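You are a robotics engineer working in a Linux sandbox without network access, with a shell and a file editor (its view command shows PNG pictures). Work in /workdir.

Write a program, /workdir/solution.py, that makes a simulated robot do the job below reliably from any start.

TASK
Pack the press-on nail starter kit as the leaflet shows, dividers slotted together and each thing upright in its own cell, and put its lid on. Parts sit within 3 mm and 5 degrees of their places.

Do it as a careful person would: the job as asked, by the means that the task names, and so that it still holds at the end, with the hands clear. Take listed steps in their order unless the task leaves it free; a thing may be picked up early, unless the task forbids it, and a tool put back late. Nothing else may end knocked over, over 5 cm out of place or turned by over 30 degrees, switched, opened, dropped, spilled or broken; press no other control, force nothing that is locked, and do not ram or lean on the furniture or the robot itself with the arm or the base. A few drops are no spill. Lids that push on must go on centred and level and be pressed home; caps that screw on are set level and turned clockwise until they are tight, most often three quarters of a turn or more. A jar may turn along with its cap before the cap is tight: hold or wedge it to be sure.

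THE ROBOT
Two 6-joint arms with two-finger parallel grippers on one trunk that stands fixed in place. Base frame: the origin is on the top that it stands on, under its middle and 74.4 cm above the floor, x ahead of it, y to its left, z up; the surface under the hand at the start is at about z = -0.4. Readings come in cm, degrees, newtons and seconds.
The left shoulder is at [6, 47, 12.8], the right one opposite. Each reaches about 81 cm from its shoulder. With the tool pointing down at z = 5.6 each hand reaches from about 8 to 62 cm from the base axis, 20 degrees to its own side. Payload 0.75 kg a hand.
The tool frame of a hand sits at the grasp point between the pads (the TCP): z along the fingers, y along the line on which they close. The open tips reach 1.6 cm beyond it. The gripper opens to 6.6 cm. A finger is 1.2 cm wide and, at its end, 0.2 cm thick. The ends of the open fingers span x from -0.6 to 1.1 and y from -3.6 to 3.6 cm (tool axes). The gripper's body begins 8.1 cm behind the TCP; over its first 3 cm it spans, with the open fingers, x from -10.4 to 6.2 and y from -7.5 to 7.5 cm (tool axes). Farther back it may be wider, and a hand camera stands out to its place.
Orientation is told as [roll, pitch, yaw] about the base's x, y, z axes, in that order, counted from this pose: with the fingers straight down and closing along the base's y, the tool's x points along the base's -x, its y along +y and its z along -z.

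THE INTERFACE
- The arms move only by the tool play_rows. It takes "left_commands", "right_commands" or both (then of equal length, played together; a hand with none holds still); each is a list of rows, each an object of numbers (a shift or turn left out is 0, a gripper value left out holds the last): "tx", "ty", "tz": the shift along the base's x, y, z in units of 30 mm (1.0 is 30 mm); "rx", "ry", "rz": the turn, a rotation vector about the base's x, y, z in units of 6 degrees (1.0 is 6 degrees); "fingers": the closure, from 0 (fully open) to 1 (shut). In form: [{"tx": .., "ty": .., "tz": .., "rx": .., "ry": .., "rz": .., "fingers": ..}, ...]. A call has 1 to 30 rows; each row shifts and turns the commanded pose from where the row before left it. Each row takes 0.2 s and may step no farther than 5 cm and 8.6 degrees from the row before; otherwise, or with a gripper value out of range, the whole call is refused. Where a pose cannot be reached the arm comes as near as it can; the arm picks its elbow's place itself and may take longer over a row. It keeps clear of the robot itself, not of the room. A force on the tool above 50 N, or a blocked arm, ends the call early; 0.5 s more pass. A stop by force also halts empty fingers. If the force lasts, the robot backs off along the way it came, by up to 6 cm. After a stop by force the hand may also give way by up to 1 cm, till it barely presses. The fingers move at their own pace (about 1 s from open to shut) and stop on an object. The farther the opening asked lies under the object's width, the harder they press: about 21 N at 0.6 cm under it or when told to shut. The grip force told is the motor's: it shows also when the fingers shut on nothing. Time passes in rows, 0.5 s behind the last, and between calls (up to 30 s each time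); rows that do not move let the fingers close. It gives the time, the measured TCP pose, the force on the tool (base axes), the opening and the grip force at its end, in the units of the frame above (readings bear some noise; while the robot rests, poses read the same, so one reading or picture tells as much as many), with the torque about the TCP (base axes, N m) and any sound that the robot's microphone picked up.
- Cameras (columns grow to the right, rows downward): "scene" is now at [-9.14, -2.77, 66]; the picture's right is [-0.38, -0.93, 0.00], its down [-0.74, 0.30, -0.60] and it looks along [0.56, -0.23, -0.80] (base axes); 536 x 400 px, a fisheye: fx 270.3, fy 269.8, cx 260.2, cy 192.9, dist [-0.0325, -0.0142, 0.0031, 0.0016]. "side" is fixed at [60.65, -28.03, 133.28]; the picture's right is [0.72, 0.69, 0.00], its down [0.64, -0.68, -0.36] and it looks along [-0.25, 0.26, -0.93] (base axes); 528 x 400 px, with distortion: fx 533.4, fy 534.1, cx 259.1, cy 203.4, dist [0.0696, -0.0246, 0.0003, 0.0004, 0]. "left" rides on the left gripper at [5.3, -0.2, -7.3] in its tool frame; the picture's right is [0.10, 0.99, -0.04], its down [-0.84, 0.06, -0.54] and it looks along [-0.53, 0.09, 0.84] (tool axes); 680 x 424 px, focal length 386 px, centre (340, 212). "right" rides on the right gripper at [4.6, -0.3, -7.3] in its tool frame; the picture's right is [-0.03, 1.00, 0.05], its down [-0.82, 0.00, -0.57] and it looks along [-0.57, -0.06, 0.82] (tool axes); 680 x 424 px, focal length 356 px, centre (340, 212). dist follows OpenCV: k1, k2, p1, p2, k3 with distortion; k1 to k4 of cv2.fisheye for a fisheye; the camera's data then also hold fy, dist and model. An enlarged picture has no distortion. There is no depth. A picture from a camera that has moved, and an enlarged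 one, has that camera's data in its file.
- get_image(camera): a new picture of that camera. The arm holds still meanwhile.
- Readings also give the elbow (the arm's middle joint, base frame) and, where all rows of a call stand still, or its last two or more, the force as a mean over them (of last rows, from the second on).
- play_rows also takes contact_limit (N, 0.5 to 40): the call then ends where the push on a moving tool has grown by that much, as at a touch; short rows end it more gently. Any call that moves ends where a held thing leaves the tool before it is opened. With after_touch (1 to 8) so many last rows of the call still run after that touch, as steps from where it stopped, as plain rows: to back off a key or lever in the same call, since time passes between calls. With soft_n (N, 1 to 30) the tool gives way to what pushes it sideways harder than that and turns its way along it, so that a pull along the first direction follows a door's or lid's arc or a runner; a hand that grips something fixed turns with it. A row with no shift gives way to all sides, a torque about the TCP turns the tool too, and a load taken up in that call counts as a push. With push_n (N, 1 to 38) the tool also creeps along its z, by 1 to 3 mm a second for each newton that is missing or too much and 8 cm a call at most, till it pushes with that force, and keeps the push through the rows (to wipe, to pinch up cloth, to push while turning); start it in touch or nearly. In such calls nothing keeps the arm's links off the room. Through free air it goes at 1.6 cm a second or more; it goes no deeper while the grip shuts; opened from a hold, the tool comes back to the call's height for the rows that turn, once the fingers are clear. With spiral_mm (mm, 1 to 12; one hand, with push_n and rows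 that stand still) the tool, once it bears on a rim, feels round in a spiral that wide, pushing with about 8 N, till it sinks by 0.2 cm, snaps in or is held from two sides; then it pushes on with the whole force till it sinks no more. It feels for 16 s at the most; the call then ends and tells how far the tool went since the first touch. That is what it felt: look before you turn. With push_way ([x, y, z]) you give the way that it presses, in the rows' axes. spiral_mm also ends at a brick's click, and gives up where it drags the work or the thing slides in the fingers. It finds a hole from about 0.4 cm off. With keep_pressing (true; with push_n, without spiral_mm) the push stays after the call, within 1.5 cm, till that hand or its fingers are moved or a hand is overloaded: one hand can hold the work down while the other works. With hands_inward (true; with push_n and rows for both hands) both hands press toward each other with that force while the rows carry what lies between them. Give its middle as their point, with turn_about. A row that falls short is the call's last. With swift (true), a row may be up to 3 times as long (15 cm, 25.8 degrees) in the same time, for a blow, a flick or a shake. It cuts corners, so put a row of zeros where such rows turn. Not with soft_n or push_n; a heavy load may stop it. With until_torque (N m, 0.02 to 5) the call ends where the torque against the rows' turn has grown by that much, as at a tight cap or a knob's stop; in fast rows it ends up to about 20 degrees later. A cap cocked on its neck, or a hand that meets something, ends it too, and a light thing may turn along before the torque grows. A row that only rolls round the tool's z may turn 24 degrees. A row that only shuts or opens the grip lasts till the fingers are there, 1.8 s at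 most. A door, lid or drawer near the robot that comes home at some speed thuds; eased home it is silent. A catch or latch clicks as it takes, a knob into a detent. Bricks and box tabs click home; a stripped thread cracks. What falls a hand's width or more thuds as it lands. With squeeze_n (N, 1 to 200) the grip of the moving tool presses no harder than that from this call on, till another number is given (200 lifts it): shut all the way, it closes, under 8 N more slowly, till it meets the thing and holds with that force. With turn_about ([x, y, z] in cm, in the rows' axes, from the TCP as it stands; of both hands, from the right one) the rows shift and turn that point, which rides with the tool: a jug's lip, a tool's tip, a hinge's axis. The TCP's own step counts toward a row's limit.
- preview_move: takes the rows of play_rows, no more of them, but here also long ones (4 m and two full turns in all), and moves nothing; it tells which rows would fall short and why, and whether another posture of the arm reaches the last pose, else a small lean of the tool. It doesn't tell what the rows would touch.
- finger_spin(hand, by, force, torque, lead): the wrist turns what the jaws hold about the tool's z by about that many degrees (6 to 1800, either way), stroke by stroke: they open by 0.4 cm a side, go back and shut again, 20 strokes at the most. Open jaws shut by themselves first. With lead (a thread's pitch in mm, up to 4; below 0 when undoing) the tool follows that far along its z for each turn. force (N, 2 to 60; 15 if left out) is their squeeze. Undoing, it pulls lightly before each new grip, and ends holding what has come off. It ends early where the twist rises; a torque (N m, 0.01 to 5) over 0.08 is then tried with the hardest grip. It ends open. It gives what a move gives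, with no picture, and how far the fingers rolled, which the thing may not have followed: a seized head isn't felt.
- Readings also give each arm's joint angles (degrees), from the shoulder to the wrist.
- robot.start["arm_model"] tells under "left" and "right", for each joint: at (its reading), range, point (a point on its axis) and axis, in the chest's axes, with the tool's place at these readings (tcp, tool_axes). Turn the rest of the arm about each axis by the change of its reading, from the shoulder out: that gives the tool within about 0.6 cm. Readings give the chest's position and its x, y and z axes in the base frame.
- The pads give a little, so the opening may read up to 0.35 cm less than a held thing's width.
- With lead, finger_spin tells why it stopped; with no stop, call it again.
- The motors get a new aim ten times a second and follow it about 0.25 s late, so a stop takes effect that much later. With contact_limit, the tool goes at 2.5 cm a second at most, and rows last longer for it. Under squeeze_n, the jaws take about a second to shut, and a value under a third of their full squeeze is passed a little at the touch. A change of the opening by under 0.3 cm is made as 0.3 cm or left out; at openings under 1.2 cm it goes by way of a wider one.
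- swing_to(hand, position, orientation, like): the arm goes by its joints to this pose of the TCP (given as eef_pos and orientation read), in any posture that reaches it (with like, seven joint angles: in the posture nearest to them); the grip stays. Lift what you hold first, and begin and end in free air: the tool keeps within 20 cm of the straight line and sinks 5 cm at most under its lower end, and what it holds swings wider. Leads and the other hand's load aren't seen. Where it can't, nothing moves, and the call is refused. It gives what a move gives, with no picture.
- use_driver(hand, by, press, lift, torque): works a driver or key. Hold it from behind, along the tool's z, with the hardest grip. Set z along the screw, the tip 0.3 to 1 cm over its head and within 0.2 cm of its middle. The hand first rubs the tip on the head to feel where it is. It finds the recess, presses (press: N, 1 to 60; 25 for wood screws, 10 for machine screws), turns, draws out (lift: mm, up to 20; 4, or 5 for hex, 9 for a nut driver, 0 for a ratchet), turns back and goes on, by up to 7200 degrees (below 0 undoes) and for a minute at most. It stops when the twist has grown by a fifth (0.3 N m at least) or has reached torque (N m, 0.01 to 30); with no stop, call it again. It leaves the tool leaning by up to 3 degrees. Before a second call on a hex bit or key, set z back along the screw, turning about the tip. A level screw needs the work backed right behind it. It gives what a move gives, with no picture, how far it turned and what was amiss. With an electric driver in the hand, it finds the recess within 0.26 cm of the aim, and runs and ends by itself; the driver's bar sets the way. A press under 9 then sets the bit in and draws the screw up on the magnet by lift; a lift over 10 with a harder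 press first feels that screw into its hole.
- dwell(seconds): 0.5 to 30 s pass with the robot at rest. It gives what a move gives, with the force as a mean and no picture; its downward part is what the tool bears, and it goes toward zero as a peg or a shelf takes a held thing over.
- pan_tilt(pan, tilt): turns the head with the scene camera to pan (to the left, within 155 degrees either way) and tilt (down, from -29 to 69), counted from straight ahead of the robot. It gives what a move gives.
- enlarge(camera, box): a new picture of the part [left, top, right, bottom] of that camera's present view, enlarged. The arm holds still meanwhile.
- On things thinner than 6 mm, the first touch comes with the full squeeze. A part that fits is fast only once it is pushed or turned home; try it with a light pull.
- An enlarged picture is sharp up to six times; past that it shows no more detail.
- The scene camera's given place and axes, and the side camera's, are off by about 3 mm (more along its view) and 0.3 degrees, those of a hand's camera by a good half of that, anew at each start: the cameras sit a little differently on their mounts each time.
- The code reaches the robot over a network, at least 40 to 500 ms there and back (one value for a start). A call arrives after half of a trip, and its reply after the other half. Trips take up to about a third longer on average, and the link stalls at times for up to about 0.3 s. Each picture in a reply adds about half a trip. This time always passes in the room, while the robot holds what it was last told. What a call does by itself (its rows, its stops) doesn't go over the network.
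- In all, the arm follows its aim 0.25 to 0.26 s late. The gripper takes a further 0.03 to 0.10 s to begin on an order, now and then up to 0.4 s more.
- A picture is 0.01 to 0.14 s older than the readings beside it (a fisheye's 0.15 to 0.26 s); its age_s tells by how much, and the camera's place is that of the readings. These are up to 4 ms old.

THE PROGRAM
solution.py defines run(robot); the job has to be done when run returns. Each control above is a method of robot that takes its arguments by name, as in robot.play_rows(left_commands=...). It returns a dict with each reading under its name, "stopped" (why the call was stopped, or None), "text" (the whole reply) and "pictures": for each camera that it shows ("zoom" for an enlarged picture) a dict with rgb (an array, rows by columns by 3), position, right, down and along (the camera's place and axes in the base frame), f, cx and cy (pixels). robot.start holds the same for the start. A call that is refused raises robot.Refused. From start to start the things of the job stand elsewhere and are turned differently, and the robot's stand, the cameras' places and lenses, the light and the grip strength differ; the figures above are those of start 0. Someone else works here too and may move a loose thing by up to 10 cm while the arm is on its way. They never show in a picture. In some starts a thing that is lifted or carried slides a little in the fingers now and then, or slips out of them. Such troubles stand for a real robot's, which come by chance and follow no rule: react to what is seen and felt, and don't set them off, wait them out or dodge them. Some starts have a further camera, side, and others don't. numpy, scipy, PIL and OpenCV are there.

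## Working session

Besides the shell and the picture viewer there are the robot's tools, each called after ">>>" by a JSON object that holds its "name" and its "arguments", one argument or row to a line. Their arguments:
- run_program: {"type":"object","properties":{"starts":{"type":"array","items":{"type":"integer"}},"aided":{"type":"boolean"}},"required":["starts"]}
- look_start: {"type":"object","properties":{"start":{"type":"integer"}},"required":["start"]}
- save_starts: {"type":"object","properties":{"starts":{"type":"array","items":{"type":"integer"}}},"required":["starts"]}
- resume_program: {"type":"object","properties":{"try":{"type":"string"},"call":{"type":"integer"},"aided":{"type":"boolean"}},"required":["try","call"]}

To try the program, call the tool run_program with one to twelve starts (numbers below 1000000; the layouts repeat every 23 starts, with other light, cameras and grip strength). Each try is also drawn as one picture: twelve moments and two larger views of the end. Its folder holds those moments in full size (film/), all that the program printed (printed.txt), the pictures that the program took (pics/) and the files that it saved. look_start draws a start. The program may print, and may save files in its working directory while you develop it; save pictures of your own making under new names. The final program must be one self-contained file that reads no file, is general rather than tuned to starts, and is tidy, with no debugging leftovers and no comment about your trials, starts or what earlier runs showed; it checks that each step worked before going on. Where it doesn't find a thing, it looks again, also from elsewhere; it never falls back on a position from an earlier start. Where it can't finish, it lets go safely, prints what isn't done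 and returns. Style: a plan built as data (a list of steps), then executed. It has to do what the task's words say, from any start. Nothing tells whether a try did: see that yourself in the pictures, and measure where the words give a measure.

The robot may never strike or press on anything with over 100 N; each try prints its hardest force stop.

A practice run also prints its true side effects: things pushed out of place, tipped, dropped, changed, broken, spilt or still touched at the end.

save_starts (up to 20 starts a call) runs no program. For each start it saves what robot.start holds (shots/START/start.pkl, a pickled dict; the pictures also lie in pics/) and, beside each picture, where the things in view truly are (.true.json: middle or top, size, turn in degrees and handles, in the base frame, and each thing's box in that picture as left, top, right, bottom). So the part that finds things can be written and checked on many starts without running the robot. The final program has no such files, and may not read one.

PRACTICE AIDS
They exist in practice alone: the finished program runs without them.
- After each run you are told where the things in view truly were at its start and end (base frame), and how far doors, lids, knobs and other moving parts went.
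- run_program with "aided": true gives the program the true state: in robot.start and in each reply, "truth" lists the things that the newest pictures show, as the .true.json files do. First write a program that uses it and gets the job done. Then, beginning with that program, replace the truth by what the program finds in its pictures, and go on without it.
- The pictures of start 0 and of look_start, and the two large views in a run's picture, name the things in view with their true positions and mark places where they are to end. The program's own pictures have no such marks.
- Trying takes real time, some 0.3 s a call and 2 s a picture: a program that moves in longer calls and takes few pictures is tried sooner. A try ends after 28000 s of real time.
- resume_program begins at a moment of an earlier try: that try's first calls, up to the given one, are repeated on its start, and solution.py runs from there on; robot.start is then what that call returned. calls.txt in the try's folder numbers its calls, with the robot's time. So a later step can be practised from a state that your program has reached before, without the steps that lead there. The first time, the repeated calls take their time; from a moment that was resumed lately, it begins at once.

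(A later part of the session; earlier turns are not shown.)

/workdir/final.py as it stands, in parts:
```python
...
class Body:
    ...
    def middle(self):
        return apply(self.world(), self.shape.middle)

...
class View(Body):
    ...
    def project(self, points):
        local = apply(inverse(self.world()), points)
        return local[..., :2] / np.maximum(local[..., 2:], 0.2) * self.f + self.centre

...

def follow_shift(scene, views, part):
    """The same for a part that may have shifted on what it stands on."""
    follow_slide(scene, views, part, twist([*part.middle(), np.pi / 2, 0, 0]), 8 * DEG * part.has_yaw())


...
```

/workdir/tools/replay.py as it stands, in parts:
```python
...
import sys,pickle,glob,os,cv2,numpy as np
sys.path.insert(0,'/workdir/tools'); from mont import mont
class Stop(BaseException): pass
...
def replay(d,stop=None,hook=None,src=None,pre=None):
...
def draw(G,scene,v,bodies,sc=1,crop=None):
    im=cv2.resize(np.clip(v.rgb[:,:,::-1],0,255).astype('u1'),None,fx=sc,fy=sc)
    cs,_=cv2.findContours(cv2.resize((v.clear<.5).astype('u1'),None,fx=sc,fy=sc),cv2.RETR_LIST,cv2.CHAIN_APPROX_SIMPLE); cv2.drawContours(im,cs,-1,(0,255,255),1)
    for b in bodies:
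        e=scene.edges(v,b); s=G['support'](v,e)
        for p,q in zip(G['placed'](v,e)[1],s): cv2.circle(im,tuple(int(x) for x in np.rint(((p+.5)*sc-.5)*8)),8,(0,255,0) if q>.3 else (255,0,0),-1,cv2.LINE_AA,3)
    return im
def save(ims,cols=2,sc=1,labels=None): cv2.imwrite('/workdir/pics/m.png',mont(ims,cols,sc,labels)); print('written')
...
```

```bash
cd /workdir && cat src/ex7.py src/ex_base.py | head -50; ls cache/sd_* | wc -l; grep -l "sd_" tools/*.py; cat > tools/sk.py <<'E'
import sys; sys.path.insert(0,'/workdir/tools')
from replay import *
ims=[]; want=[int(x) for x in sys.argv[2].split(',')]
def pre(G):
    fs=G['follow_shift']
    def f(scene,views,part):
        i=len(G['_G']['rec'].log)-1
        def show():
            for v in views:
                x,y=(v.project(part.middle())*2).astype(int); im=draw(G,scene,v,[part],2); ims.append(im[max(y-160,0):y+160,max(x-200,0):x+200])
            print(i,part.middle(),G['yaw_of'](part.pose)/G['DEG'])
        if i in want: show()
        fs(scene,views,part)
        if i in want: show()
    G['follow_shift']=f
replay(sys.argv[1],max(want),pre=pre); save(ims,4,1)
E
python3 tools/sk.py runs/033_start169 57,59
```

```text
# ---- practice only: a wrong in-hand estimate of one short divider; stops after the dividers
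_mp=make_plan
def make_plan(*a): return _mp(*a)[:2]
def _inj(o,job,arm,parts,*a,**k):
    r=o(job,arm,parts,*a,**k)
    rng=_G.setdefault('rng',np.random.default_rng(int(1e6*abs(job.parts['box'].pose[0,3]))))
    which=_G.setdefault('which','short divider %d'%rng.integers(1,4))
    if k.get('in_free_air') and len(parts)==2 and parts[-1].name==which and not _G.get('inj'):
        _G['inj']=1; d=at(rng.choice([-1,1])*rng.uniform(.5,.7),0,rng.uniform(-1.1,.6))
        parts[-1].pose=parts[-1].pose@d; _T('TROUBLE INJECT',_i(d))
    return r
_wrap(Bench,'look',_inj)
import numpy as np, cv2
from scipy.spatial.transform import Rotation as Rot
DOWN=np.diag([-1.,1,-1])
def tool(yaw=0,tilt=0):
    return Rot.from_euler('yz',[-tilt,yaw],degrees=True).as_matrix()@DOWN
class Arm:
    def __init__(s,robot,h):
        s.robot=robot;s.h=h;s.read(robot.start); s.cp=s.p.copy(); s.cR=s.R.copy()
    def read(s,r):
        s.r=r; s.p=np.array(r[s.h+'_eef_pos']); s.R=Rot.from_euler('xyz',r[s.h+'_orientation'],degrees=True).as_matrix()@DOWN
        s.F=np.array(r[s.h+'_wrist_force']); s.w=r[s.h+'_gripper_width']
    def rows(s,rows,**kw):
        r=s.robot.play_rows(**{s.h+'_commands':rows},**kw); s.read(r); return r
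    def rel(s,d,w=(0,0,0),step=3.5,hold=0,**kw):
        d=np.array(d,float);w=np.array(w,float)
        n=int(max(1,np.ceil(np.linalg.norm(d)/step),np.ceil(np.linalg.norm(w)/7)))
        row=dict(zip(['tx','ty','tz','rx','ry','rz'],map(float,np.r_[d/3/n,w/6/n])))
        return s.rows([row]*n+[{'tx':0.}]*hold,**kw)
    def go(s,p,R,**kw):
        return s.rel(np.array(p)-s.p,Rot.from_matrix(R@s.R.T).as_rotvec(degrees=True),**kw)
    def grip(s,c,**kw): return s.rows([{'fingers':c}],**kw)
def fish(p,P):
    R=np.array([p['right'],p['down'],p['along']]); q=(np.array(P,float)-p['position'])@R.T
    K=np.array([[p['f'],0,p['cx']],[0,p['fy'],p['cy']],[0,0,1]])
    return cv2.fisheye.distortPoints((q[:2]/q[2]).reshape(1,1,2),K,np.array(p['dist']))[0,0]
def zoom(robot,p,P,w):
    u,v=fish(p,P); u=np.clip(u,w,536-w); v=np.clip(v,w,400-w)
    return robot.enlarge(camera='scene',box=[int(u-w),int(v-w),int(u+w),int(v+w)])
27
57 [25.11  8.84  1.60] -113.16298027127763
57 [25.11  8.84  1.60] -113.16298027127763
59 [30.61 11.26  1.60] -87.16018419533299
59 [30.61 11.26  1.60] -87.16018419533299
written
```

View /workdir/pics/m.png

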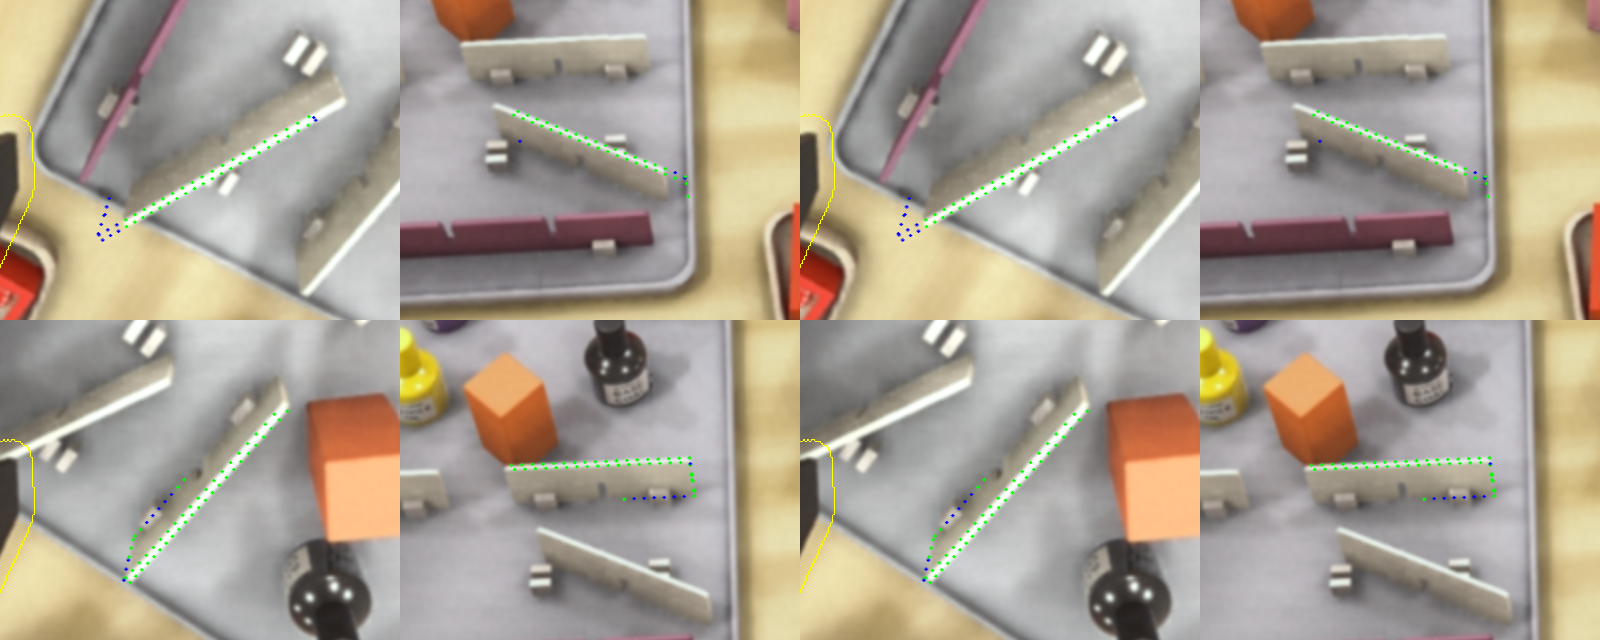

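```bash
cd /workdir && wc -l src/*.py && cat src/50_job.py
```

```text
   153 src/10_geometry.py
   163 src/20_shapes.py
   290 src/30_vision.py
   295 src/35_survey.py
   117 src/37_hunt.py
   282 src/40_arm.py
   177 src/45_plan.py
   651 src/50_job.py
   151 src/dbg.py
    25 src/drop.py
    23 src/ex2.py
    23 src/ex3.py
    55 src/ex4.py
    31 src/ex5.py
    12 src/ex6.py
    12 src/ex7.py
    28 src/ex_base.py
  2488 total


# ---------------------------------------------------------------- the plan

# Put a part on a base, at a goal in the base's frame, passing through gates on the way down.
# Let go at some height above the goal; below 0 the part is pressed home.
Step = namedtuple("Step", "part base goal gates release", defaults=[-0.3])
# At this height above its goal the part enters something narrow, with so much play along its
# x and y. It may have more room there if it is skewed by some yaw or shifted along its x.
Gate = namedtuple("Gate", "height play skew shift", defaults=[0.0, 0.0])

SHORT_DIVIDERS = [name for name, kind in KINDS.items() if kind is SHORT_DIVIDER]
CELL_THINGS = ["glue", "oil", "buffer block", "lotion", "base coat", "top coat", "remover", "glitter"]
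CASES = ["red case", "blue case"]
# Where the leaflet's panels 4, 5 and 7 show what is in each cell and pocket, from left to right.
CELL_SPOTS = [(805, 155), (846, 163), (885, 168), (927, 183), (73, 407), (115, 416), (156, 430), (198, 440)]
POCKET_SPOTS = [(585, 368), (658, 385)]


def make_plan(dividers, cells, pockets):
    """The leaflet's steps in nominal sizes, in stages that are each checked before the next."""
    snug = (0.06, 0.06)
    ribs = Gate(3.2, (0.15, 0.09))
    slot = [Gate(6.2, (0.1, 0.2), skew=20 * DEG), ribs, Gate(1.6, (0.1, 0.12))]
    cell = [Gate(6.2, (0.2, 0.2)), Gate(1.1, (0.15, 0.15))]
    return [
        [Step("long divider", "box", at(0, 0, FLOOR), [Gate(6.2, (0.12, 0.3), skew=14 * DEG), ribs])],
        [Step(name, "box", at(x * PITCH, 0, FLOOR, 90 * DEG), slot) for x, name in zip((0, 1, -1), dividers)],
        [Step(name, "box", at((k % 4 - 1.5) * PITCH, (0.5 - k // 4) * PITCH, FLOOR), cell, 0.12)
         for k, name in enumerate(cells)],
        [Step("upper tier", "box", at(0, 0, RIM - 0.45), [Gate(0.45, snug)])],
        [Step(name, "upper tier", at(side * 4.55, 0, 0.8),
              [Gate(2.3, (0.1, 0.15), shift=side * 0.25), Gate(0.65, snug, shift=-side * 0.08)])
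         for side, name in zip((-1, 1), pockets)],
        [Step("lid", "upper tier", at(0, 0, 1.35), [Gate(1.7, snug)], -0.8)],
    ]


def read_leaflet(scene, view, leaflet, spots, names):
    """Which of the named things the leaflet shows at each spot, by their colours."""
    patches = [apply(leaflet.pose, on_leaflet(square_grid(6, 2) + spot) * leaflet.scale) for spot in spots]
    seen = np.median(tone(lookup(view.rgb, view.project(patches))), 1)
    known = np.array([scene.tones[KINDS[name].solids[0][1]][1] for name in names])
    return [names[k] for k in linear_sum_assignment(norm((seen[:, None] - known)[..., 1:]) ** 2)[1]]


# ---------------------------------------------------------------- keeping track of things

def corners(part):
    """The corners of a part's bounding box; those at even places are the lower ones."""
    return np.array(block(*zip(part.shape.low, part.shape.high))[0])


def follow_slide(scene, views, part, frame, angle):
    """Slides a part in a frame's x-z plane and turns it about its y axis, if the views clearly ask for that."""
    pitches = np.unique(square_grid(angle, 0.16 / part.shape.radius))
    poses = [frame @ twist([0, 0, 0, 0, pitch, 0]) @ inverse(frame) @ part.world() for pitch in pitches]
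    shifts = np.insert(square_grid(1.2, 0.12), 1, 0, axis=1) @ frame[:3, :3].T
    scores, count = np.zeros((len(poses), len(shifts))), 0
    for view in views:
        edges = scene.edges(view, part, 3 + part.shape.radius / 2)
        slope_map = slopes(view, 0.05 * view.f / norm(part.middle() - view.world()[:3, 3]))
        count += len(edges.local)
        for k, pose in enumerate(poses if len(edges.local) else []):
            points = apply(pose, edges.local)
            normal = across(view, points, edges.along @ pose[:3, :3].T)[1]
            pixels = view.project(points + shifts[:, None])
            scores[k] += edge_scores(slope_map, pixels, normal, edges.step) * len(points)
    change = np.hypot(pitches[:, None] * part.shape.radius, norm(shifts))
    scores *= 1 - 0.1 * change
    k, j = np.unravel_index(scores.argmax(), scores.shape)
    if scores[k, j] > max(5 + 1.3 * scores[change < 0.2].max(), 8 + 0.2 * count):
        part.place(at(*shifts[j]) @ poses[k])


def follow_shift(scene, views, part):
    """The same for a part that may have shifted on what it stands on."""
    follow_slide(scene, views, part, twist([*part.middle(), np.pi / 2, 0, 0]), 8 * DEG * part.has_yaw())


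class Bench:
    """The robot, and what it knows of the things before it."""

    def __init__(self, robot):
        self.robot, self.scene = robot, Scene()
        self.arms = [Arm(robot, "left"), Arm(robot, "right")]
        self.parts = {name: Part(name, 1.0 if name == "leaflet" else 0.96) for name in KINDS}
        self.head, self.astray, self.uncalibrated = None, set(), set(self.arms)
        self.last_in_order, self.last_points = None, {}

    def holder(self, part):
        return next((arm for arm in self.arms if arm.held is part), None)

    def missing(self, among=None):
        return [part for part in among or self.parts.values() if part not in self.scene.bodies]

    def known(self, name):
        if self.parts[name] in self.missing():
            raise Trouble(f"the {name} is not in sight")
        return self.parts[name]

    def stack(self, part):
        """The part and those that it stands on, from the bottom up."""
        return [*self.stack(part.parent), part] if isinstance(part, Part) else []

    def park(self, arm):
        if norm((arm.tool.pose - arm.rest)[:3, 3]) > 5:
            arm.follow(way(self.scene, arm, arm.rest))

    def travel(self, arm, pose, beside=None):
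        """Brings an arm to a pose, with the other one parked unless it is to stay beside it."""
        for other in self.arms:
            if other not in (arm, beside):
                self.park(other)
        arm.follow(way(self.scene, arm, pose))

    def overview(self):
        for arm in self.arms:
            self.park(arm)
        return self.head.panorama()

    def survey(self):
        """Finds the leaflet and the box, whose size gives that of the kit, and the parts that are plain to see."""
        scene, leaflet, box = self.scene, self.parts["leaflet"], self.parts["box"]
        for pan, tilt in ((0, 55), (8, 50), (-8, 60)):
            self.head, scene.bodies = Head(self.robot, pan, tilt), []
            view = self.overview()
            map_ground(scene, view)
            if find_leaflet(scene, view, leaflet) > PRESENT:
                size_up(scene, view, leaflet)
                scene.bodies.append(leaflet)
                self.recognise(view, [box])
                self.search(view, [box], PRESENT)
            if box in scene.bodies:
                break
        else:
            raise Trouble("the box or the leaflet is not in sight")
        size_up(scene, view, box)
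        for part in self.missing():
            part.resize(box.scale)
        self.recognise(view, [part for part in self.missing() if part.kind is not SHORT_DIVIDER])
        for part in scene.bodies:
            learn_tones(scene, view, part)
        for part in self.missing():
            part.pose = self.parts["long divider"].pose
        self.note(view)

    def recognise(self, view, parts):
        """Looks for parts whose colours have not been learnt yet, in one likely glare and hue after the other."""
        for light in ((0, 0), (0.45, 0), (0.9, 0), (0.2, 0.35), (0.2, -0.35), (0.2, 0)):
            for part in self.missing(parts):
                self.scene.tones.update({material: tones_of(material, *light) for material in part.shape.materials})
            self.search(view, parts, SURE)

    def search(self, view, parts, least):
        """Looks all over a head view for those parts that are missing. They must stand, and show so well."""
        wanted = self.missing(parts)
        for part in wanted:
            last_seen = part.pose
            if find(self.scene, view, part) > least:
                self.scene.bodies.append(part)
            else:
                part.pose = last_seen
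        for part in wanted:
            if part in self.scene.bodies:
                set_down(self.scene, view, part)

    def seek(self, view, part, refuted):
        """Looks all over a head view for a standing part, until a hand camera shows it at the same place."""
        scene, last_seen = self.scene, part.pose
        least = (1.4 if part.kind is SHORT_DIVIDER else 0.8) * PRESENT
        while len(refuted) < 6 and find(scene, view, part, refuted) > 0.8 * PRESENT:
            set_down(scene, view, part)
            guess, hand = Body(part.pose, part.shape), self.peer(part.middle(), 0)
            follow_shift(scene, (hand, view), part)
            fit(scene, [(view, part), (hand, part)], {part: self.looseness(part)}, (12, 8, 5, 3))
            if min(presence(scene, view, part), presence(scene, hand, part)) > least:
                scene.bodies.append(part)
                learn_tones(scene, view, part)
                return
            refuted.append(guess)
            part.pose = last_seen
        part.pose = last_seen

    def hover(self, arm, point, yaw, height):
        """Brings a hand camera to where it looks at a point, or as near as the arm easily reaches."""
        shoulder = arm.linkage.shoulder[:2]
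        reach = point[:2] - 5 * np.array([np.cos(yaw), np.sin(yaw)]) - shoulder
        reach = np.maximum(reach, (10, -np.inf))
        self.travel(arm, at(*shoulder + unit(reach) * np.clip(norm(reach), 24, 54), height, yaw) @ DOWN)

    def peer(self, point, turn):
        """A view of a point from the nearer empty hand, turned aside from the line of its arm."""
        arm = min(self.arms, key=lambda arm: (bool(arm.held), norm(point - arm.linkage.shoulder)))
        x, y, _ = point - arm.linkage.shoulder
        self.hover(arm, point, np.arctan2(y, max(x, 10)) + turn, 14 + point[2] / 2)
        view = self.head.balanced(self.hand_view(arm))
        view.attach(None)
        free = {view: spread(view, 0.1, 0.1, 0.3 * DEG, 0.3 * DEG)}
        fit(self.scene, [(view, part) for part in self.scene.bodies[1:]], free)
        return view

    def hunt(self, panorama, part):
        """Looks for a part in any pose with the hand cameras: where it seems to be, and then elsewhere."""
        scene, box, earlier = self.scene, self.parts["box"], copy.deepcopy(self.last_in_order)
        if part in self.last_points:
            earlier.hide(self.last_points[part], 1)
        sightings, guessed, tried = Sightings(scene, part, panorama, earlier), [part.pose], []
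        if find(scene, panorama, part) and sightings.merit() > PRESENT:
            guessed.insert(0, part.pose)
        lookouts = [apply(pose, part.shape.middle) for pose in guessed]
        lookouts += list(box.middle() + [(0, 0, 0), (0, 22, 0), (0, -22, 0), (8, 0, 0)])
        best, part.lit = (1.3 * PRESENT, guessed[-1]), 0.0
        for lookout in lookouts:
            sightings.add(self.peer(lookout * [1, 1, 0.5], 0))
            tried.append(sightings.likeliest(lookout, tried))
            for side in SIDES:
                sightings.add(self.peer(tried[-1], side * 90 * DEG))
            best = max(best, (sightings.pin_down(tried[-1], guessed), part.pose), key=FIRST)
            if best[0] > 2 * PRESENT:
                break
        part.pose = best[1]
        if part.pose is not guessed[-1]:
            scene.bodies.append(part)
            self.astray.add(part)
            if np.all(np.abs(apply(inverse(box.pose), part.middle()))[:2] < box.shape.high[:2]):
                part.attach(box)

    def note(self, view):
        """Keeps a panorama in which all is in order, to tell later what has changed."""
        map_ground(self.scene, view)
        self.last_in_order, self.last_points = view, {part: part.points() for part in self.scene.bodies}

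    def lose(self, part, astray=True):
        """Notes that a part has to be looked for. If it is astray, it may have tumbled."""
        self.scene.bodies.remove(part)
        part.attach(None)
        if astray:
            self.astray.add(part)

    def take_stock(self):
        """Checks, with the arms aside, that all is where it is thought to be, and looks for what is not."""
        view, box = self.overview(), self.parts["box"]
        for part in self.scene.bodies[1:]:
            if not part.parent and not self.locate(view, part):
                self.lose(part, astray=False)
        self.search(view, [box], PRESENT)
        if box in self.missing() or self.uncalibrated:
            return
        close = self.head_view([box], 3)
        for part in self.scene.load(box):
            if "divider" not in part.name and part not in self.astray:
                fit(self.scene, [(close, part)], {part: self.looseness(part)})
        refuted = {material: [] for material in COLOURS}
        for part in self.missing():
            if part not in self.astray:
                self.seek(view, part, refuted[part.shape.materials[0]])
        for part in self.missing():
            self.hunt(view, part)
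        self.search(view, self.missing(), PRESENT)
        if not self.missing() and not self.astray:
            self.note(view)

    def locate(self, view, part):
        """Follows a standing part to its place nearby. False if a head view has a good sight of it not being there."""
        scene, turns = self.scene, part.has_yaw()
        if shown_pixels(scene, view, part)[2] < min(0.4, 2 / part.shape.radius):
            return True
        found = [(PRESENT * (0.8 + 0.06 * part.shape.radius), part.pose)]
        fit_level(scene, view, part, 0.3, 0, 3 * DEG * turns)
        found.append((presence(scene, view, part), part.pose))
        if found[1][0] < 0.4:
            level = part.foot()
            settle(scene, view, part, 1.5, np.arange(-10, 11, 2) * DEG if turns else [0])
            set_height(view, part, level)
            fit_level(scene, view, part, 0.3, 0, 3 * DEG * turns)
            found.append((presence(scene, view, part) - 0.05, part.pose))
        part.pose = max(found, key=FIRST)[1]
        return part.pose is not found[0][1]

    def head_view(self, parts, margin=1.5):
        """An enlarged view of these parts, with what the arms cover marked."""
        points = np.vstack([apply(part.world(), corners(part)) for part in parts])
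        view = self.head.zoom(np.vstack([points + margin, points - margin]))
        for arm in self.arms:
            arm.hide(view)
        return view

    def hand_view(self, arm):
        view = arm.view()
        arm.hide_fingers(view, 7)
        for other in self.arms:
< truncated lines 312-372 >
...< 0.42):
            for body in free:
                body.pose = before[body]
            if standing == self.stack(last) and not self.holder(last):
                self.lose(last, astray=packed)
            raise Trouble(f"the hand camera does not show the {standing[-1].name}")
        arm.calibration.correct(arm.tool.pose, fitted[arm.tool])

    def calibrate(self, arm):
        """Looks at the things on the arm's side, and at the box, from several postures."""
        side, box = np.sign(arm.linkage.shoulder[1]), self.known("box")
        own = [part for part in self.scene.bodies[1:] if side * (part.middle() - box.middle())[1] > 12] or [box]
        mounted = arm.find_mount()
        for parts, yaw, height in ((own, 0, 18), (own, 50, 12), (own, -80, 15), ([box], -80, 13), ([box], 0, 15)):
            self.hover(arm, np.mean([part.middle() for part in parts], 0), side * yaw * DEG, height)
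            mounted = mounted or arm.find_mount()
            self.look(arm, parts)
        self.uncalibrated.remove(arm)

    def free_spots(self, part):
        """Poses on the bare table, between the arms, where a part can wait for another grasp."""
        scene, view = self.scene, self.head.reference
        steep = norm(slopes(view, 1.0).reshape(*view.clear.shape, -1))
        cell = 0.25
        rough = lookup(cv2.dilate(steep, np.ones((3, 3))), map_pixels(view, scene.table, cell)) > 0.1
        room = ndimage.distance_transform_edt(~rough) * cell
        rows, columns = np.nonzero(room[::4, ::4] > 1.5)
        places = MAP_CORNER + np.c_[columns, rows]
        stretch = np.max([norm(places - arm.linkage.shoulder[:2]) for arm in self.arms], 0)
        order = np.argsort(stretch + 3 * np.maximum(13 - norm(places), 0))
        foot = np.array(list(itertools.product(*np.linspace(part.shape.low, part.shape.high, 5).T[:2], [0])))
        others = scene.others(part)
        spots = []
        for place, yaw in itertools.product(places[order[:600]], np.array([90, 60, 120]) * DEG):
            pose = at(*place, scene.table, yaw)
            points = apply(pose, foot)
            if (len(spots) < 8 and all(norm(spot[:2, 3] - place) > 3.5 for spot in spots)
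                    and lookup(room, (points[:, :2] - MAP_CORNER) / cell).min() > 1.0
                    and clearance(points + UP, others, 2.0) == 2.0):
                spots.append(pose)
        return spots


# ---------------------------------------------------------------- doing the job

# Where to aim, beside a gate's middle, in one attempt after the other.
NUDGES = 0.1 * np.array([(0, 0), (0, 0), (0, 1), (0, -1), (1, 0), (-1, 0)])


class Job(Bench):
    def goal(self, step):
        """A step's goal at the kit's true size, as a frame that rides on its base."""
        goal = Body(step.goal.copy(), parent=self.parts.get(step.base))
        goal.pose[:3, 3] *= goal.parent.scale if goal.parent else 1
        return goal

    def is_done(self, step, within):
        part, goal = self.parts[step.part], self.goal(step)
        if part.parent is not goal.parent:
            return False
        miss = inverse(goal.pose) @ part.pose
        angle = norm(untwist(miss)[3:6 if part.kind.turns else 5])
        distance = norm((apply(miss, part.shape.middle) - part.shape.middle) * [1, 1, 0.8])
        # No guide holds a thing in its cell or a part that has strayed, so these need a margin.
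        margin = 0.08 if part in self.astray else 0.03 * (part.name in CELL_THINGS)
        return distance + margin < within and angle < 4 * DEG

    def grip(self, part, route):
        """Closes a hand on a part that stands somewhere, or that the other hand holds out."""
        arm, grasp = route.arm, route.grasp
        part.place(max(alike(part, part.world()), key=lambda pose: np.vdot(pose[:3, :3], route.source[:3, :3])))

        def short_of(distance):
            return part.world() @ grasp.pose @ at(z=-distance)

        tips = both_fingers(grasp.opening, FINGER[:1])
        slant = 1 / max(-short_of(0)[2, 2], 0.7)
        arm.set_fingers(FULL_OPENING)
        self.travel(arm, short_of(5.5 * slant), beside=self.holder(part))
        self.look(arm, self.stack(part))
        arm.set_fingers(grasp.opening)
        arm.align(short_of(2.2 * slant), tips, (0.3, 0.15, 0.4))
        arm.align(short_of(0), tips, (0.15, 0.06 if grasp.width < 1 else 0.1, 0.2), pace=0.6)
        arm.shut(grasp)
        if not arm.grips(grasp):
            if not self.holder(part):
                self.lose(part)
            raise Trouble(f"the fingers did not get the {part.name}")
        part.attach(arm.tool)
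        part.pose = twist(untwist(part.pose @ grasp.pose) * [1, 0, 1, 0, 1, 0]) @ inverse(grasp.pose)
        arm.held, arm.grasp, arm.source, arm.attempts = part, grasp, part.world(), 0
        self.astray.discard(part)
        part.lit = 0.0

    def pick(self, part, route):
        self.grip(part, route)
        arm, lifted = route.arm, at(z=1.2) @ route.arm.tool.pose
        arm.follow(arm.line(arm.tool.pose, lifted, 0.25) + arm.line(lifted, at(z=3) @ lifted, 0.8))
        self.look(arm, [part], in_free_air=True)

    def show_face(self, arm):
        """Turns a held divider's face to the head camera, to see how it has swung in the fingers."""
        scene, part = self.scene, arm.held
        self.hover(arm, self.known("box").middle(), -80 * DEG * np.sign(arm.linkage.shoulder[1]), 15)
        view, gripped, found = self.head_view([part], 2.5), part.pose, [(8, part.pose)]
        for swing in np.arange(-48, 49, 12) * DEG:
            part.pose = PADS @ twist([0, 0, 0, 0, swing, 0]) @ inverse(PADS) @ gripped
            follow_slide(scene, [view], part, arm.tool.pose @ PADS, 7 * DEG)
            fit(scene, [(view, part)], {part: self.looseness(part)})
            found.append((np.sum(support(view, scene.edges(view, part), 2) - 0.2), part.pose))
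        part.pose = max(found, key=FIRST)[1]

    def hand_over(self, part, route):
        giver = route.before.arm
        self.travel(giver, route.before.destination @ inverse(part.pose))
        self.look(giver, [part], in_free_air=True)
        self.grip(part, route)
        giver.held = None
        giver.set_fingers(giver.grasp.opening)
        giver.move(giver.tool.pose @ at(z=-8), 0.6)
        giver.set_fingers(FULL_OPENING)
        self.look(route.arm, [part], in_free_air=True)

    def let_go(self, arm, base):
        """Leaves the held part on a base. The fingers open wide only when they are above both."""
        top = max(part.points()[:, 2].max() for part in [arm.held, *self.stack(base)])
        arm.held.attach(base)
        arm.held = None
        arm.set_fingers(arm.grasp.opening)
        tip = apply(arm.tool.pose, [0, 0, TIP])
        free = arm.tool.pose @ at(z=max(top + 2.2 - tip[2], 6) / min(arm.tool.pose[2, 2], -0.7))
        free[2, 3] = max(free[2, 3], top + 3)
        aside = free @ at(y=2.5 * np.sign((arm.linkage.shoulder - free[:3, 3]) @ free[:3, 1]))
        arm.follow(arm.line(arm.tool.pose, free, 0.6) + arm.line(free, aside, 1.0))
        arm.set_fingers(FULL_OPENING)

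    def seat(self, arm, step, goal):
        """Lowers the held part through a step's gates to its goal, and lets go."""
        part, feet, supports = arm.held, corners(arm.held)[::2], self.stack(goal.parent)

        def above(height, gate=Gate(0, 0), nudge=(0, 0)):
            return goal.world() @ at(*nudge) @ at(gate.shift, 0, height, gate.skew)

        def entry(gates):
            return above(gates[0].height + 1.4, gates[0]) @ inverse(part.pose)

        def bring(pose, pace=0.4):
            arm.move(pose @ inverse(part.pose), pace, touching=True)

        gates = min(([gate._replace(height=gate.height * part.scale, skew=side * gate.skew) for gate in step.gates]
                     for side in SIDES), key=lambda gates: strain(arm, entry(gates)))
        nudges = {gate: iter(NUDGES) for gate in gates}
        self.travel(arm, entry(gates))
        self.look(arm, [*supports, part], in_free_air=True)
        first_seen = goal.world()
        while norm((goal.world() - first_seen)[:3, 3]) < 1.2:
            heights = apply(inverse(goal.world()) @ part.world(), feet)[:, 2]
            gate = next((gate for gate in gates if gate.height < heights.max() + 0.17), None)
            if gate is None:
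                if step.release > 0:
                    arm.align(above(step.release), np.zeros(3), (0.06, 0.06, 0.12), part.pose, 0.4)
                else:
                    bring(above(step.release))
                self.let_go(arm, goal.parent)
                released, part.pose = part.pose, goal.pose
                self.look(arm, [*supports, part], released)
                return
            if heights.min() < gate.height + 0.25:
                bring(above(gate.height + 0.9))
                self.look(arm, [*supports, part], in_free_air=gate is gates[0])
            nudge = next(nudges[gate], None)
            if nudge is None:
                break
            arm.align(above(gate.height + 0.5, gate, nudge), feet, (*gate.play, 0.25), part.pose, 0.6)
            bring(above(max(gate.height - 0.8, -0.25), gate, nudge))
            if gate.skew:
                bring(above(gate.height - 1.6), 0.6)
            self.look(arm, [*supports, part], in_free_air=len(gates) == 1)
        raise Trouble(f"the {part.name} does not go in")

    def waiting_places(self, step):
        """Steps that leave the part where it can be grasped anew, each with its cost."""
        part = self.parts[step.part]
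        places = [(9 if "divider" in part.name else 3, Step(step.part, None, spot, [Gate(0.5, (0.2, 0.2))]))
                  for spot in self.free_spots(part)]
        if part.kind is SHORT_DIVIDER:
            taken = [other.pose for other in self.scene.bodies if other.kind is part.kind and other.parent]
            places += [(2, step._replace(goal=at(x, 0, FLOOR, 90 * DEG)))
                       for x in (-PITCH, PITCH) if all(abs(x - pose[0, 3]) > 2 for pose in [step.goal, *taken])]
        return places

    def carry_out(self, step):
        """Brings a part to its goal or, if no grasp serves for that, to a place where another one does."""
        part, _ = self.known(step.part), self.known(step.base)

        def end(extra, step):
            return End(extra, self.goal(step).world(), step.gates[0].height + 2, step)

        planner, holder = Planner(self.scene, self.arms, part), self.holder(part)
        if holder and part.kind is SHORT_DIVIDER:
            self.show_face(holder)
        ends = [end(20 if holder and holder.attempts > 1 else 0, step)]
        if planner.route(part.world(), ends, holder).cost > 7:
            ends += [end(extra + planner.route(end(0, wait).pose, [end(0, step)]).cost, wait)
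                     for extra, wait in self.waiting_places(step)]
        route = planner.route(part.world(), ends, holder)
        if route.cost > 20:
            route = min(route, planner.relay(part.world(), ends, holder), key=FIRST)
        if route.cost == np.inf:
            raise Trouble(f"no arm can bring the {part.name} to its place")
        goal = self.goal(route.end.step)
        goal.place(route.destination)
        if not holder:
            self.pick(part, route.before or route)
        if route.before:
            self.hand_over(part, route)
        route.arm.attempts += 1
        self.seat(route.arm, route.end.step, goal)
        part.pose = min(alike(part, part.pose), key=lambda pose: abs(yaw_of(inverse(step.goal) @ pose)))

    def achieve(self, step, within):
        for _ in range(3):
            if not self.is_done(step, within):
                self.carry_out(step)

    def free_hands(self):
        """Notes what has slipped away, and draws the empty hands back and opens them."""
        for arm in self.arms:
            arm.read(self.robot.dwell(seconds=0.5))
            if arm.held and arm.opening < max(0.25 * arm.grasp.width, arm.grasp.width - 0.5):
                self.lose(arm.held)
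                arm.held = None
            if not arm.held and arm.opening < FULL_OPENING - 0.3:
                arm.set_fingers(max(arm.opening + 0.5, 1.3))
                arm.move(arm.tool.pose @ at(z=-4))
                self.park(arm)
                arm.set_fingers(FULL_OPENING)

    def put_aside(self):
        """Sets down what the hands hold, on the bare table or where it came from, and parks them."""
        self.free_hands()
        for arm in self.arms:
            if arm.held:
                ends = [End(0, spot, 2.0, None) for spot in self.free_spots(arm.held) or [arm.source]]
                route = Planner(self.scene, self.arms, arm.held).route(arm.held.world(), ends, arm)
                self.travel(arm, (route.destination if route.arm else arm.source) @ inverse(arm.held.pose))
                self.let_go(arm, None)
            self.park(arm)

    def persist(self, action, *arguments):
        """Does something; after trouble, it takes stock and tries again."""
        for attempt in range(5):
            try:
                if attempt:
                    self.free_hands()
                    self.take_stock()
                return action(*arguments)
            except Trouble as trouble:
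                last = trouble
        raise last

    def complete(self, stage):
        """Carries out the steps of a stage until a check of them all finds them done.

        A step that fails for good is taken up again after the others, which may have been in its way.
        """
        reason = "a part does not stay in its place"
        for within in (0.2, 0.25, 0.3):
            for step in stage:
                try:
                    self.persist(self.achieve, step, within)
                except Trouble as trouble:
                    reason = trouble
                    self.put_aside()
            self.persist(self.take_stock)
            if all(self.is_done(step, within + 0.05) for step in stage):
                return
        raise Trouble(reason)


def run(robot):
    job, plan = Job(robot), make_plan(SHORT_DIVIDERS, CELL_THINGS, CASES)
    try:
        job.survey()
        for arm in reversed(job.arms):
            job.persist(job.calibrate, arm)
        job.persist(job.take_stock)
        view, leaflet, box = job.head.reference, job.parts["leaflet"], job.parts["box"]
        plan = make_plan(sorted(SHORT_DIVIDERS, key=lambda name: norm(job.parts[name].middle() - box.middle())),
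                         read_leaflet(job.scene, view, leaflet, CELL_SPOTS, CELL_THINGS),
                         read_leaflet(job.scene, view, leaflet, POCKET_SPOTS, CASES))
        while plan:
            job.complete(plan[0])
            plan.pop(0)
    except Trouble as trouble:
        undone = [step.part for stage in plan for step in stage if not job.is_done(step, 0.3)]
        print(f"Stopped because {trouble}. Not packed: {', '.join(undone)}.")
        with contextlib.suppress(Trouble):
            job.persist(job.put_aside)
```

```bash
cd /workdir && cat src/45_plan.py
```

```text
# ---------------------------------------------------------------- choosing grasps and ways

# pose: the tool in the part's frame; opening: of the fingers before and after they hold it; squeeze: in N.
Grasp = namedtuple("Grasp", "pose width opening squeeze", defaults=[200])
# A pose to leave a part in, at an extra cost, coming down by some rise.
End = namedtuple("End", "extra pose rise step")
# before: the other arm's route to the source, if that is in the air.
Route = namedtuple("Route", "cost arm grasp source destination end before", defaults=[None] * 6)
BULK_POINTS = np.vstack([np.linspace(*BULK.points[ends], 6) for ends in BULK.ends])
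FINGER_SECTIONS = np.vstack([np.linspace(*FINGER[:2], 10), np.linspace(*FINGER[1:3], 4)[1:], FINGER[3]])
FINE_SECTIONS = np.vstack([np.linspace(*ends, 70) for ends in zip(FINGER, FINGER[1:])])
PADS = at(PAD_MIDDLE, 0, TIP - 0.6)


def alike(part, pose):
    """All poses in which the part looks as it does in this one."""
    turns = part.kind.turns or 24
    return [pose @ at(yaw=2 * np.pi * k / turns) for k in range(turns)]


def both_fingers(opening, sections=FINGER_SECTIONS):
    return np.vstack([finger_points(opening, side, sections) for side in SIDES])


def grasps(part, any_way):
    """The ways of holding a part: from above by its grips, or any way that its shape allows."""
    flips = (0, np.pi) if part.kind.turns == 1 or any_way and part.kind.turns == 2 else (0,)
    grips, tilts = part.kind.grips, (0, 12, -12, 24, -24, 34, -34)
    if any_way:
        grips, tilts = grips + part.kind.spare_grips, range(-180, 180, 10)
    for grip, flip, tilt in itertools.product(grips, flips, tilts):
        spot = at(*(part.scale - 1) * grip.spot[:3, 3]) @ grip.spot @ at(yaw=flip)
        pose = spot @ twist([0, 0, 0, 0, tilt * DEG, 0]) @ DOWN @ at(-PAD_MIDDLE, 0, grip.depth - TIP)
        width = grip.width * part.scale
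        if part.shape.distance(apply(pose, np.vstack([both_fingers(width + 0.2), BULK_POINTS]))).min() > 0:
            yield Grasp(pose, width, max(width + 0.7, 1.3), 6 if grip is EDGE_GRIP else 200)


def strain(arm, pose):
    """How awkward a tool pose is for an arm; infinite if it is out of its range."""
    _, _, bend, roll, pitch, spin = np.abs(arm.calibration.solve(pose)) / DEG
    if not (24 < bend < 135 and roll < 110 and 22 < pitch < 119 and spin < 165):
        return np.inf
    return (max(45 - bend, 0) / 12) ** 2 + (max(35 - pitch, 0) / 10) ** 2 + (max(spin - 150, 0) / 15) ** 2


def gripper_shape(opening):
    return Shape([(solid, None) for solid in BULK.solids]
                 + [(finger_points(opening, side, ends), None) for side in SIDES for ends in zip(FINGER, FINGER[1:])])


def crowding(pose, opening, obstacles):
    """How poor a tool pose is for the room that it leaves; infinite if there is none."""
    finger_room = clearance(apply(pose, both_fingers(opening)), obstacles, 0.6)
    if -0.08 < finger_room < 0.4:
        # A thin wall may pass between the first, sparse points.
        finger_room = clearance(apply(pose, both_fingers(opening, FINE_SECTIONS)), obstacles, finger_room)
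    bulk_room = clearance(apply(pose, BULK_POINTS), obstacles, 2.5)
    if finger_room <= -0.08 or bulk_room < 0.6:
        return np.inf
    return ((0.6 - finger_room) / 0.4) ** 4 + (2.5 - bulk_room) ** 2


class Planner:
    """Weighs the ways of moving one part, with everything else where it is now."""

    def __init__(self, scene, arms, part):
        self.arms, self.part, self.costs = arms, part, {}
        table = Body(at(z=scene.table), Shape([block((-20, 90), (-70, 70), (-5, -0.2))]))
        self.obstacles = scene.others(part) + [Body(np.eye(4), STANDS), table]

    def cost(self, arm, pose, opening, rise):
        """How poor a pose is for gripping or letting go, if the tool must rise so far from it."""
        key = (arm.hand, pose.round(3).tobytes(), opening, rise)
        if key not in self.costs:
            lean = np.arccos(np.clip(-pose[2, 2], -1, 1))
            cost = max(strain(arm, pose), strain(arm, at(z=rise) @ pose)) if lean < 62 * DEG else np.inf
            if cost < np.inf:
                housing_in_view = max(unit(pose[:2, 3] + [9, 0]) @ unit(pose[:2, 0]) + 0.4, 0)
                cost += crowding(pose, opening, self.obstacles) + (lean / (28 * DEG)) ** 2
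                cost += 1.2 * housing_in_view ** 2 + 0.1 * (1 + pose[0, 0])
            self.costs[key] = cost
        return self.costs[key]

    def best_end(self, arm, grasp, ends):
        """The least cost of a grasp at any of the ends, with the part's pose and the end for it."""
        return min(((end.extra + self.cost(arm, pose @ grasp.pose, grasp.opening, end.rise), pose, end)
                    for end in ends for pose in alike(self.part, end.pose)), key=FIRST)

    def takes(self, source, holder):
        """The beginnings of all routes from a pose, the cheapest first."""
        if holder:
            return [Route(0, holder, holder.grasp._replace(pose=inverse(self.part.pose)), source)]
        routes = []
        for arm, grasp in itertools.product(self.arms, grasps(self.part, source[2, 2] < np.cos(4 * DEG))):
            cost, start, _ = self.best_end(arm, grasp, [End(0, source, 7.0, None)])
            if cost < np.inf:
                routes.append(Route(cost, arm, grasp, start))
        return sorted(routes, key=FIRST)

    def finished(self, take, ends):
        cost, destination, end = self.best_end(take.arm, take.grasp, ends)
        return take._replace(cost=take.cost + cost, destination=destination, end=end)

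    def route(self, source, ends, holder=None):
        """The best arm and grasp for taking the part from a pose to one of the ends."""
        best = Route(np.inf)
        for take in self.takes(source, holder):
            if take.cost < best.cost:
                best = min(best, self.finished(take, ends), key=FIRST)
        return best

    def relay(self, source, ends, holder=None):
        """The best route on which one hand holds the part out in the air, and the other takes it on."""
        best, onward = Route(np.inf), {}
        meeting = at(23, 0, 13 + self.part.shape.radius)
        for give in self.takes(source, holder)[:40]:
            taker = next(arm for arm in self.arms if arm is not give.arm)
            if taker not in onward:
                onward[taker] = [self.finished(Route(0, taker, grasp), ends) for grasp in grasps(self.part, False)]
            giver = Body(give.grasp.pose, gripper_shape(give.grasp.opening))
            for route, turn in itertools.product(onward[taker], alike(self.part, np.eye(4))):
                tool = turn @ route.grasp.pose
                if give.cost + route.cost < best.cost and abs(tool[:3, 2] @ giver.pose[:3, 2]) < 0.6:
                    up = -unit(tool[:3, 2] + giver.pose[:3, 2])
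                    left = unit(giver.pose[:3, 2] - tool[:3, 2]) * np.sign(taker.linkage.shoulder[1])
                    pose = meeting @ block_diag([np.cross(left, up), left, up], 1) @ at(*-self.part.shape.middle)
                    cost = give.cost + route.cost + crowding(tool, route.grasp.opening, [giver])
                    cost += strain(give.arm, pose @ giver.pose) + strain(taker, pose @ tool)
                    relay = route._replace(cost=cost, source=pose @ turn, before=give._replace(destination=pose))
                    best = min(best, relay, key=FIRST)
        return best._replace(cost=best.cost + 10)


def lowest(pose, points):
    return apply(pose, points)[:, 2].min()


def sweep(arm, load, start, end):
    """Joint angles for a smooth swing between two poses on which no point of the load dips."""
    first, last = arm.calibration.solve(start), arm.calibration.solve(end)
    turn = np.abs(last - first) / DEG
    count = int(1.3 * max(norm(end[:3, 3] - start[:3, 3]) / 3.8, (turn[0] + turn[5]) / 8, turn.max() / 7)) + 1
    path = []
    for time in np.arange(1, count + 1) / count:
        share = time - np.sin(2 * np.pi * time) / 20
        pose = arm.calibration.pose(first + share * (last - first))
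        pose[2, 3] += (1 - share) * lowest(start, load) + share * lowest(end, load) - lowest(pose, load)
        path.append(arm.calibration.solve(pose))
    return path


def way(scene, arm, end):
    """Joint angles that take the tool up, over everything and clear of the leaflet, and down to a pose."""
    load = np.vstack([both_fingers(arm.opening, FINGER), BULK_POINTS])
    if arm.held:
        load = np.vstack([load, apply(arm.held.pose, arm.held.shape.points)])
    standing = scene.others(arm.tool)
    tall = [body for body in standing if body.name == "leaflet"] + [Body(np.eye(4), STANDS)]
    top = max([body.points()[:, 2].max() for body in standing if body not in tall], default=0)
    start = arm.tool.pose
    first, last = (at(z=max(top + 2 - lowest(pose, load), 0)) @ pose for pose in (start, end))
    best = (-np.inf, None)
    for back in (0, 5, 10, 15):
        turning_x = max(first[0, 3], last[0, 3]) - back
        detour = [at(x=turning_x - pose[0, 3]) @ pose for pose in (first, last) if pose[0, 3] > turning_x]
        stops = [first, *detour, last]
        path = [q for ends in zip(stops, stops[1:]) for q in sweep(arm, load, *ends)]
        room = [clearance(apply(arm.calibration.pose(q), load), tall, 3.0) for q in path]
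        best = max(best, (min(room) - 0.05 * back, path), key=FIRST)
        if min(room) == 3.0:
            break
    rise = arm.line(start, first, 1.2) if first[2, 3] > start[2, 3] else []
    sink = arm.line(last, end, 1.2) if last[2, 3] > end[2, 3] else []
    return rise + best[1] + sink
```

```bash
cd /workdir && sed -n 305,380p src/50_job.py
```

```text
            doubt = 0.25 if part.parent else 1 / len(self.scene.load(part))
            return spread(part, 0.25, 0.12 * doubt, 0.3 * DEG * doubt, 2 * DEG * part.has_yaw())
        to_part = inverse(part.pose)
        transfer = np.array([untwist(to_part @ twist(1e-4 * e) @ part.pose) for e in np.eye(6)]).T / 1e-4
        transfer[5] *= bool(part.kind.turns)
        slide = np.diag([0.15, 0.04, 0.15, 0.7 * DEG, 2 * DEG, 0.7 * DEG])
        return transfer @ slide ** 2 @ transfer.T + 1e-8 * np.eye(6)

    def look(self, arm, parts, rival=None, in_free_air=False):
        """Measures the tool and these parts in one fit to the hand camera and the head camera.

        The parts are a stack from the bottom up, or one that the last is held over.
        A rival is another pose that the last may have.
        """
        scene, head, hand = self.scene, self.head_view(parts), self.hand_view(arm)
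        standing, last = [part for part in parts if part is not arm.held], parts[-1]
        for part in standing:
            if not part.parent and part not in self.astray and not self.locate(head, part):
                self.lose(part, astray=False)
                raise Trouble(f"the {part.name} is not where it was")
        arm.tool.pose, covariance = arm.calibration.predict(arm.q)
        before = {body: body.pose for body in [arm.tool, *parts]}
        if arm in self.uncalibrated:
            swivel(scene, hand, standing, 8 * DEG)
        elif in_free_air:
            follow_slide(scene, (hand, head), last, arm.tool.pose @ PADS, 25 * DEG)
            if last.pose is not before[last]:
                rival, last.pose = last.pose, before[last]
        elif last is arm.held:
            parts = standing if last.name in CELL_THINGS else parts
        elif parts == [last] or last.name in CELL_THINGS:
            follow_shift(scene, (hand, head), last)
        loose = [part for part in parts if part is last or not part.parent]
        free = {arm.tool: covariance} | {part: self.looseness(part) for part in loose}
        dividers = [part for part in scene.bodies
                    if part.parent in standing and "divider" in part.name and part not in [last, *self.astray]]
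        sights = [*itertools.product((hand, head), parts), *itertools.product([hand], dividers)]
        fitted = fit(scene, sights, free, (12, 10, 8, 5, 3, 2), {arm.tool: before[arm.tool]})
        if rival is not None:
            first = (1.15 * clarity(scene, (hand, head), [last]), last.pose)
            last.pose = rival
            fit(scene, [(hand, last), (head, last)], {last: free[last]})
            last.pose = max(first, (clarity(scene, (hand, head), [last]), last.pose), key=FIRST)[1]
        packed = last.parent in standing
        # The head sees a divider edge on, and so cannot tell whether it is home in its slot.
        slotted = packed and "divider" in last.name and last not in self.astray
        if (clarity(scene, [hand], standing + dividers, 40 if arm.held else 5) < 0.25
                or packed and clarity(scene, (hand, head), [last]) < 0.21
                or slotted and clarity(scene, [hand], [last]) < 0.42):
            for body in free:
                body.pose = before[body]
            if standing == self.stack(last) and not self.holder(last):
                self.lose(last, astray=packed)
            raise Trouble(f"the hand camera does not show the {standing[-1].name}")
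        arm.calibration.correct(arm.tool.pose, fitted[arm.tool])

    def calibrate(self, arm):
        """Looks at the things on the arm's side, and at the box, from several postures."""
        side, box = np.sign(arm.linkage.shoulder[1]), self.known("box")
        own = [part for part in self.scene.bodies[1:] if side * (part.middle() - box.middle())[1] > 12] or [box]
        mounted = arm.find_mount()
        for parts, yaw, height in ((own, 0, 18), (own, 50, 12), (own, -80, 15), ([box], -80, 13), ([box], 0, 15)):
            self.hover(arm, np.mean([part.middle() for part in parts], 0), side * yaw * DEG, height)
            mounted = mounted or arm.find_mount()
            self.look(arm, parts)
        self.uncalibrated.remove(arm)

    def free_spots(self, part):
        """Poses on the bare table, between the arms, where a part can wait for another grasp."""
        scene, view = self.scene, self.head.reference
        steep = norm(slopes(view, 1.0).reshape(*view.clear.shape, -1))
        cell = 0.25
        rough = lookup(cv2.dilate(steep, np.ones((3, 3))), map_pixels(view, scene.table, cell)) > 0.1
        room = ndimage.distance_transform_edt(~rough) * cell
        rows, columns = np.nonzero(room[::4, ::4] > 1.5)
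        places = MAP_CORNER + np.c_[columns, rows]
```

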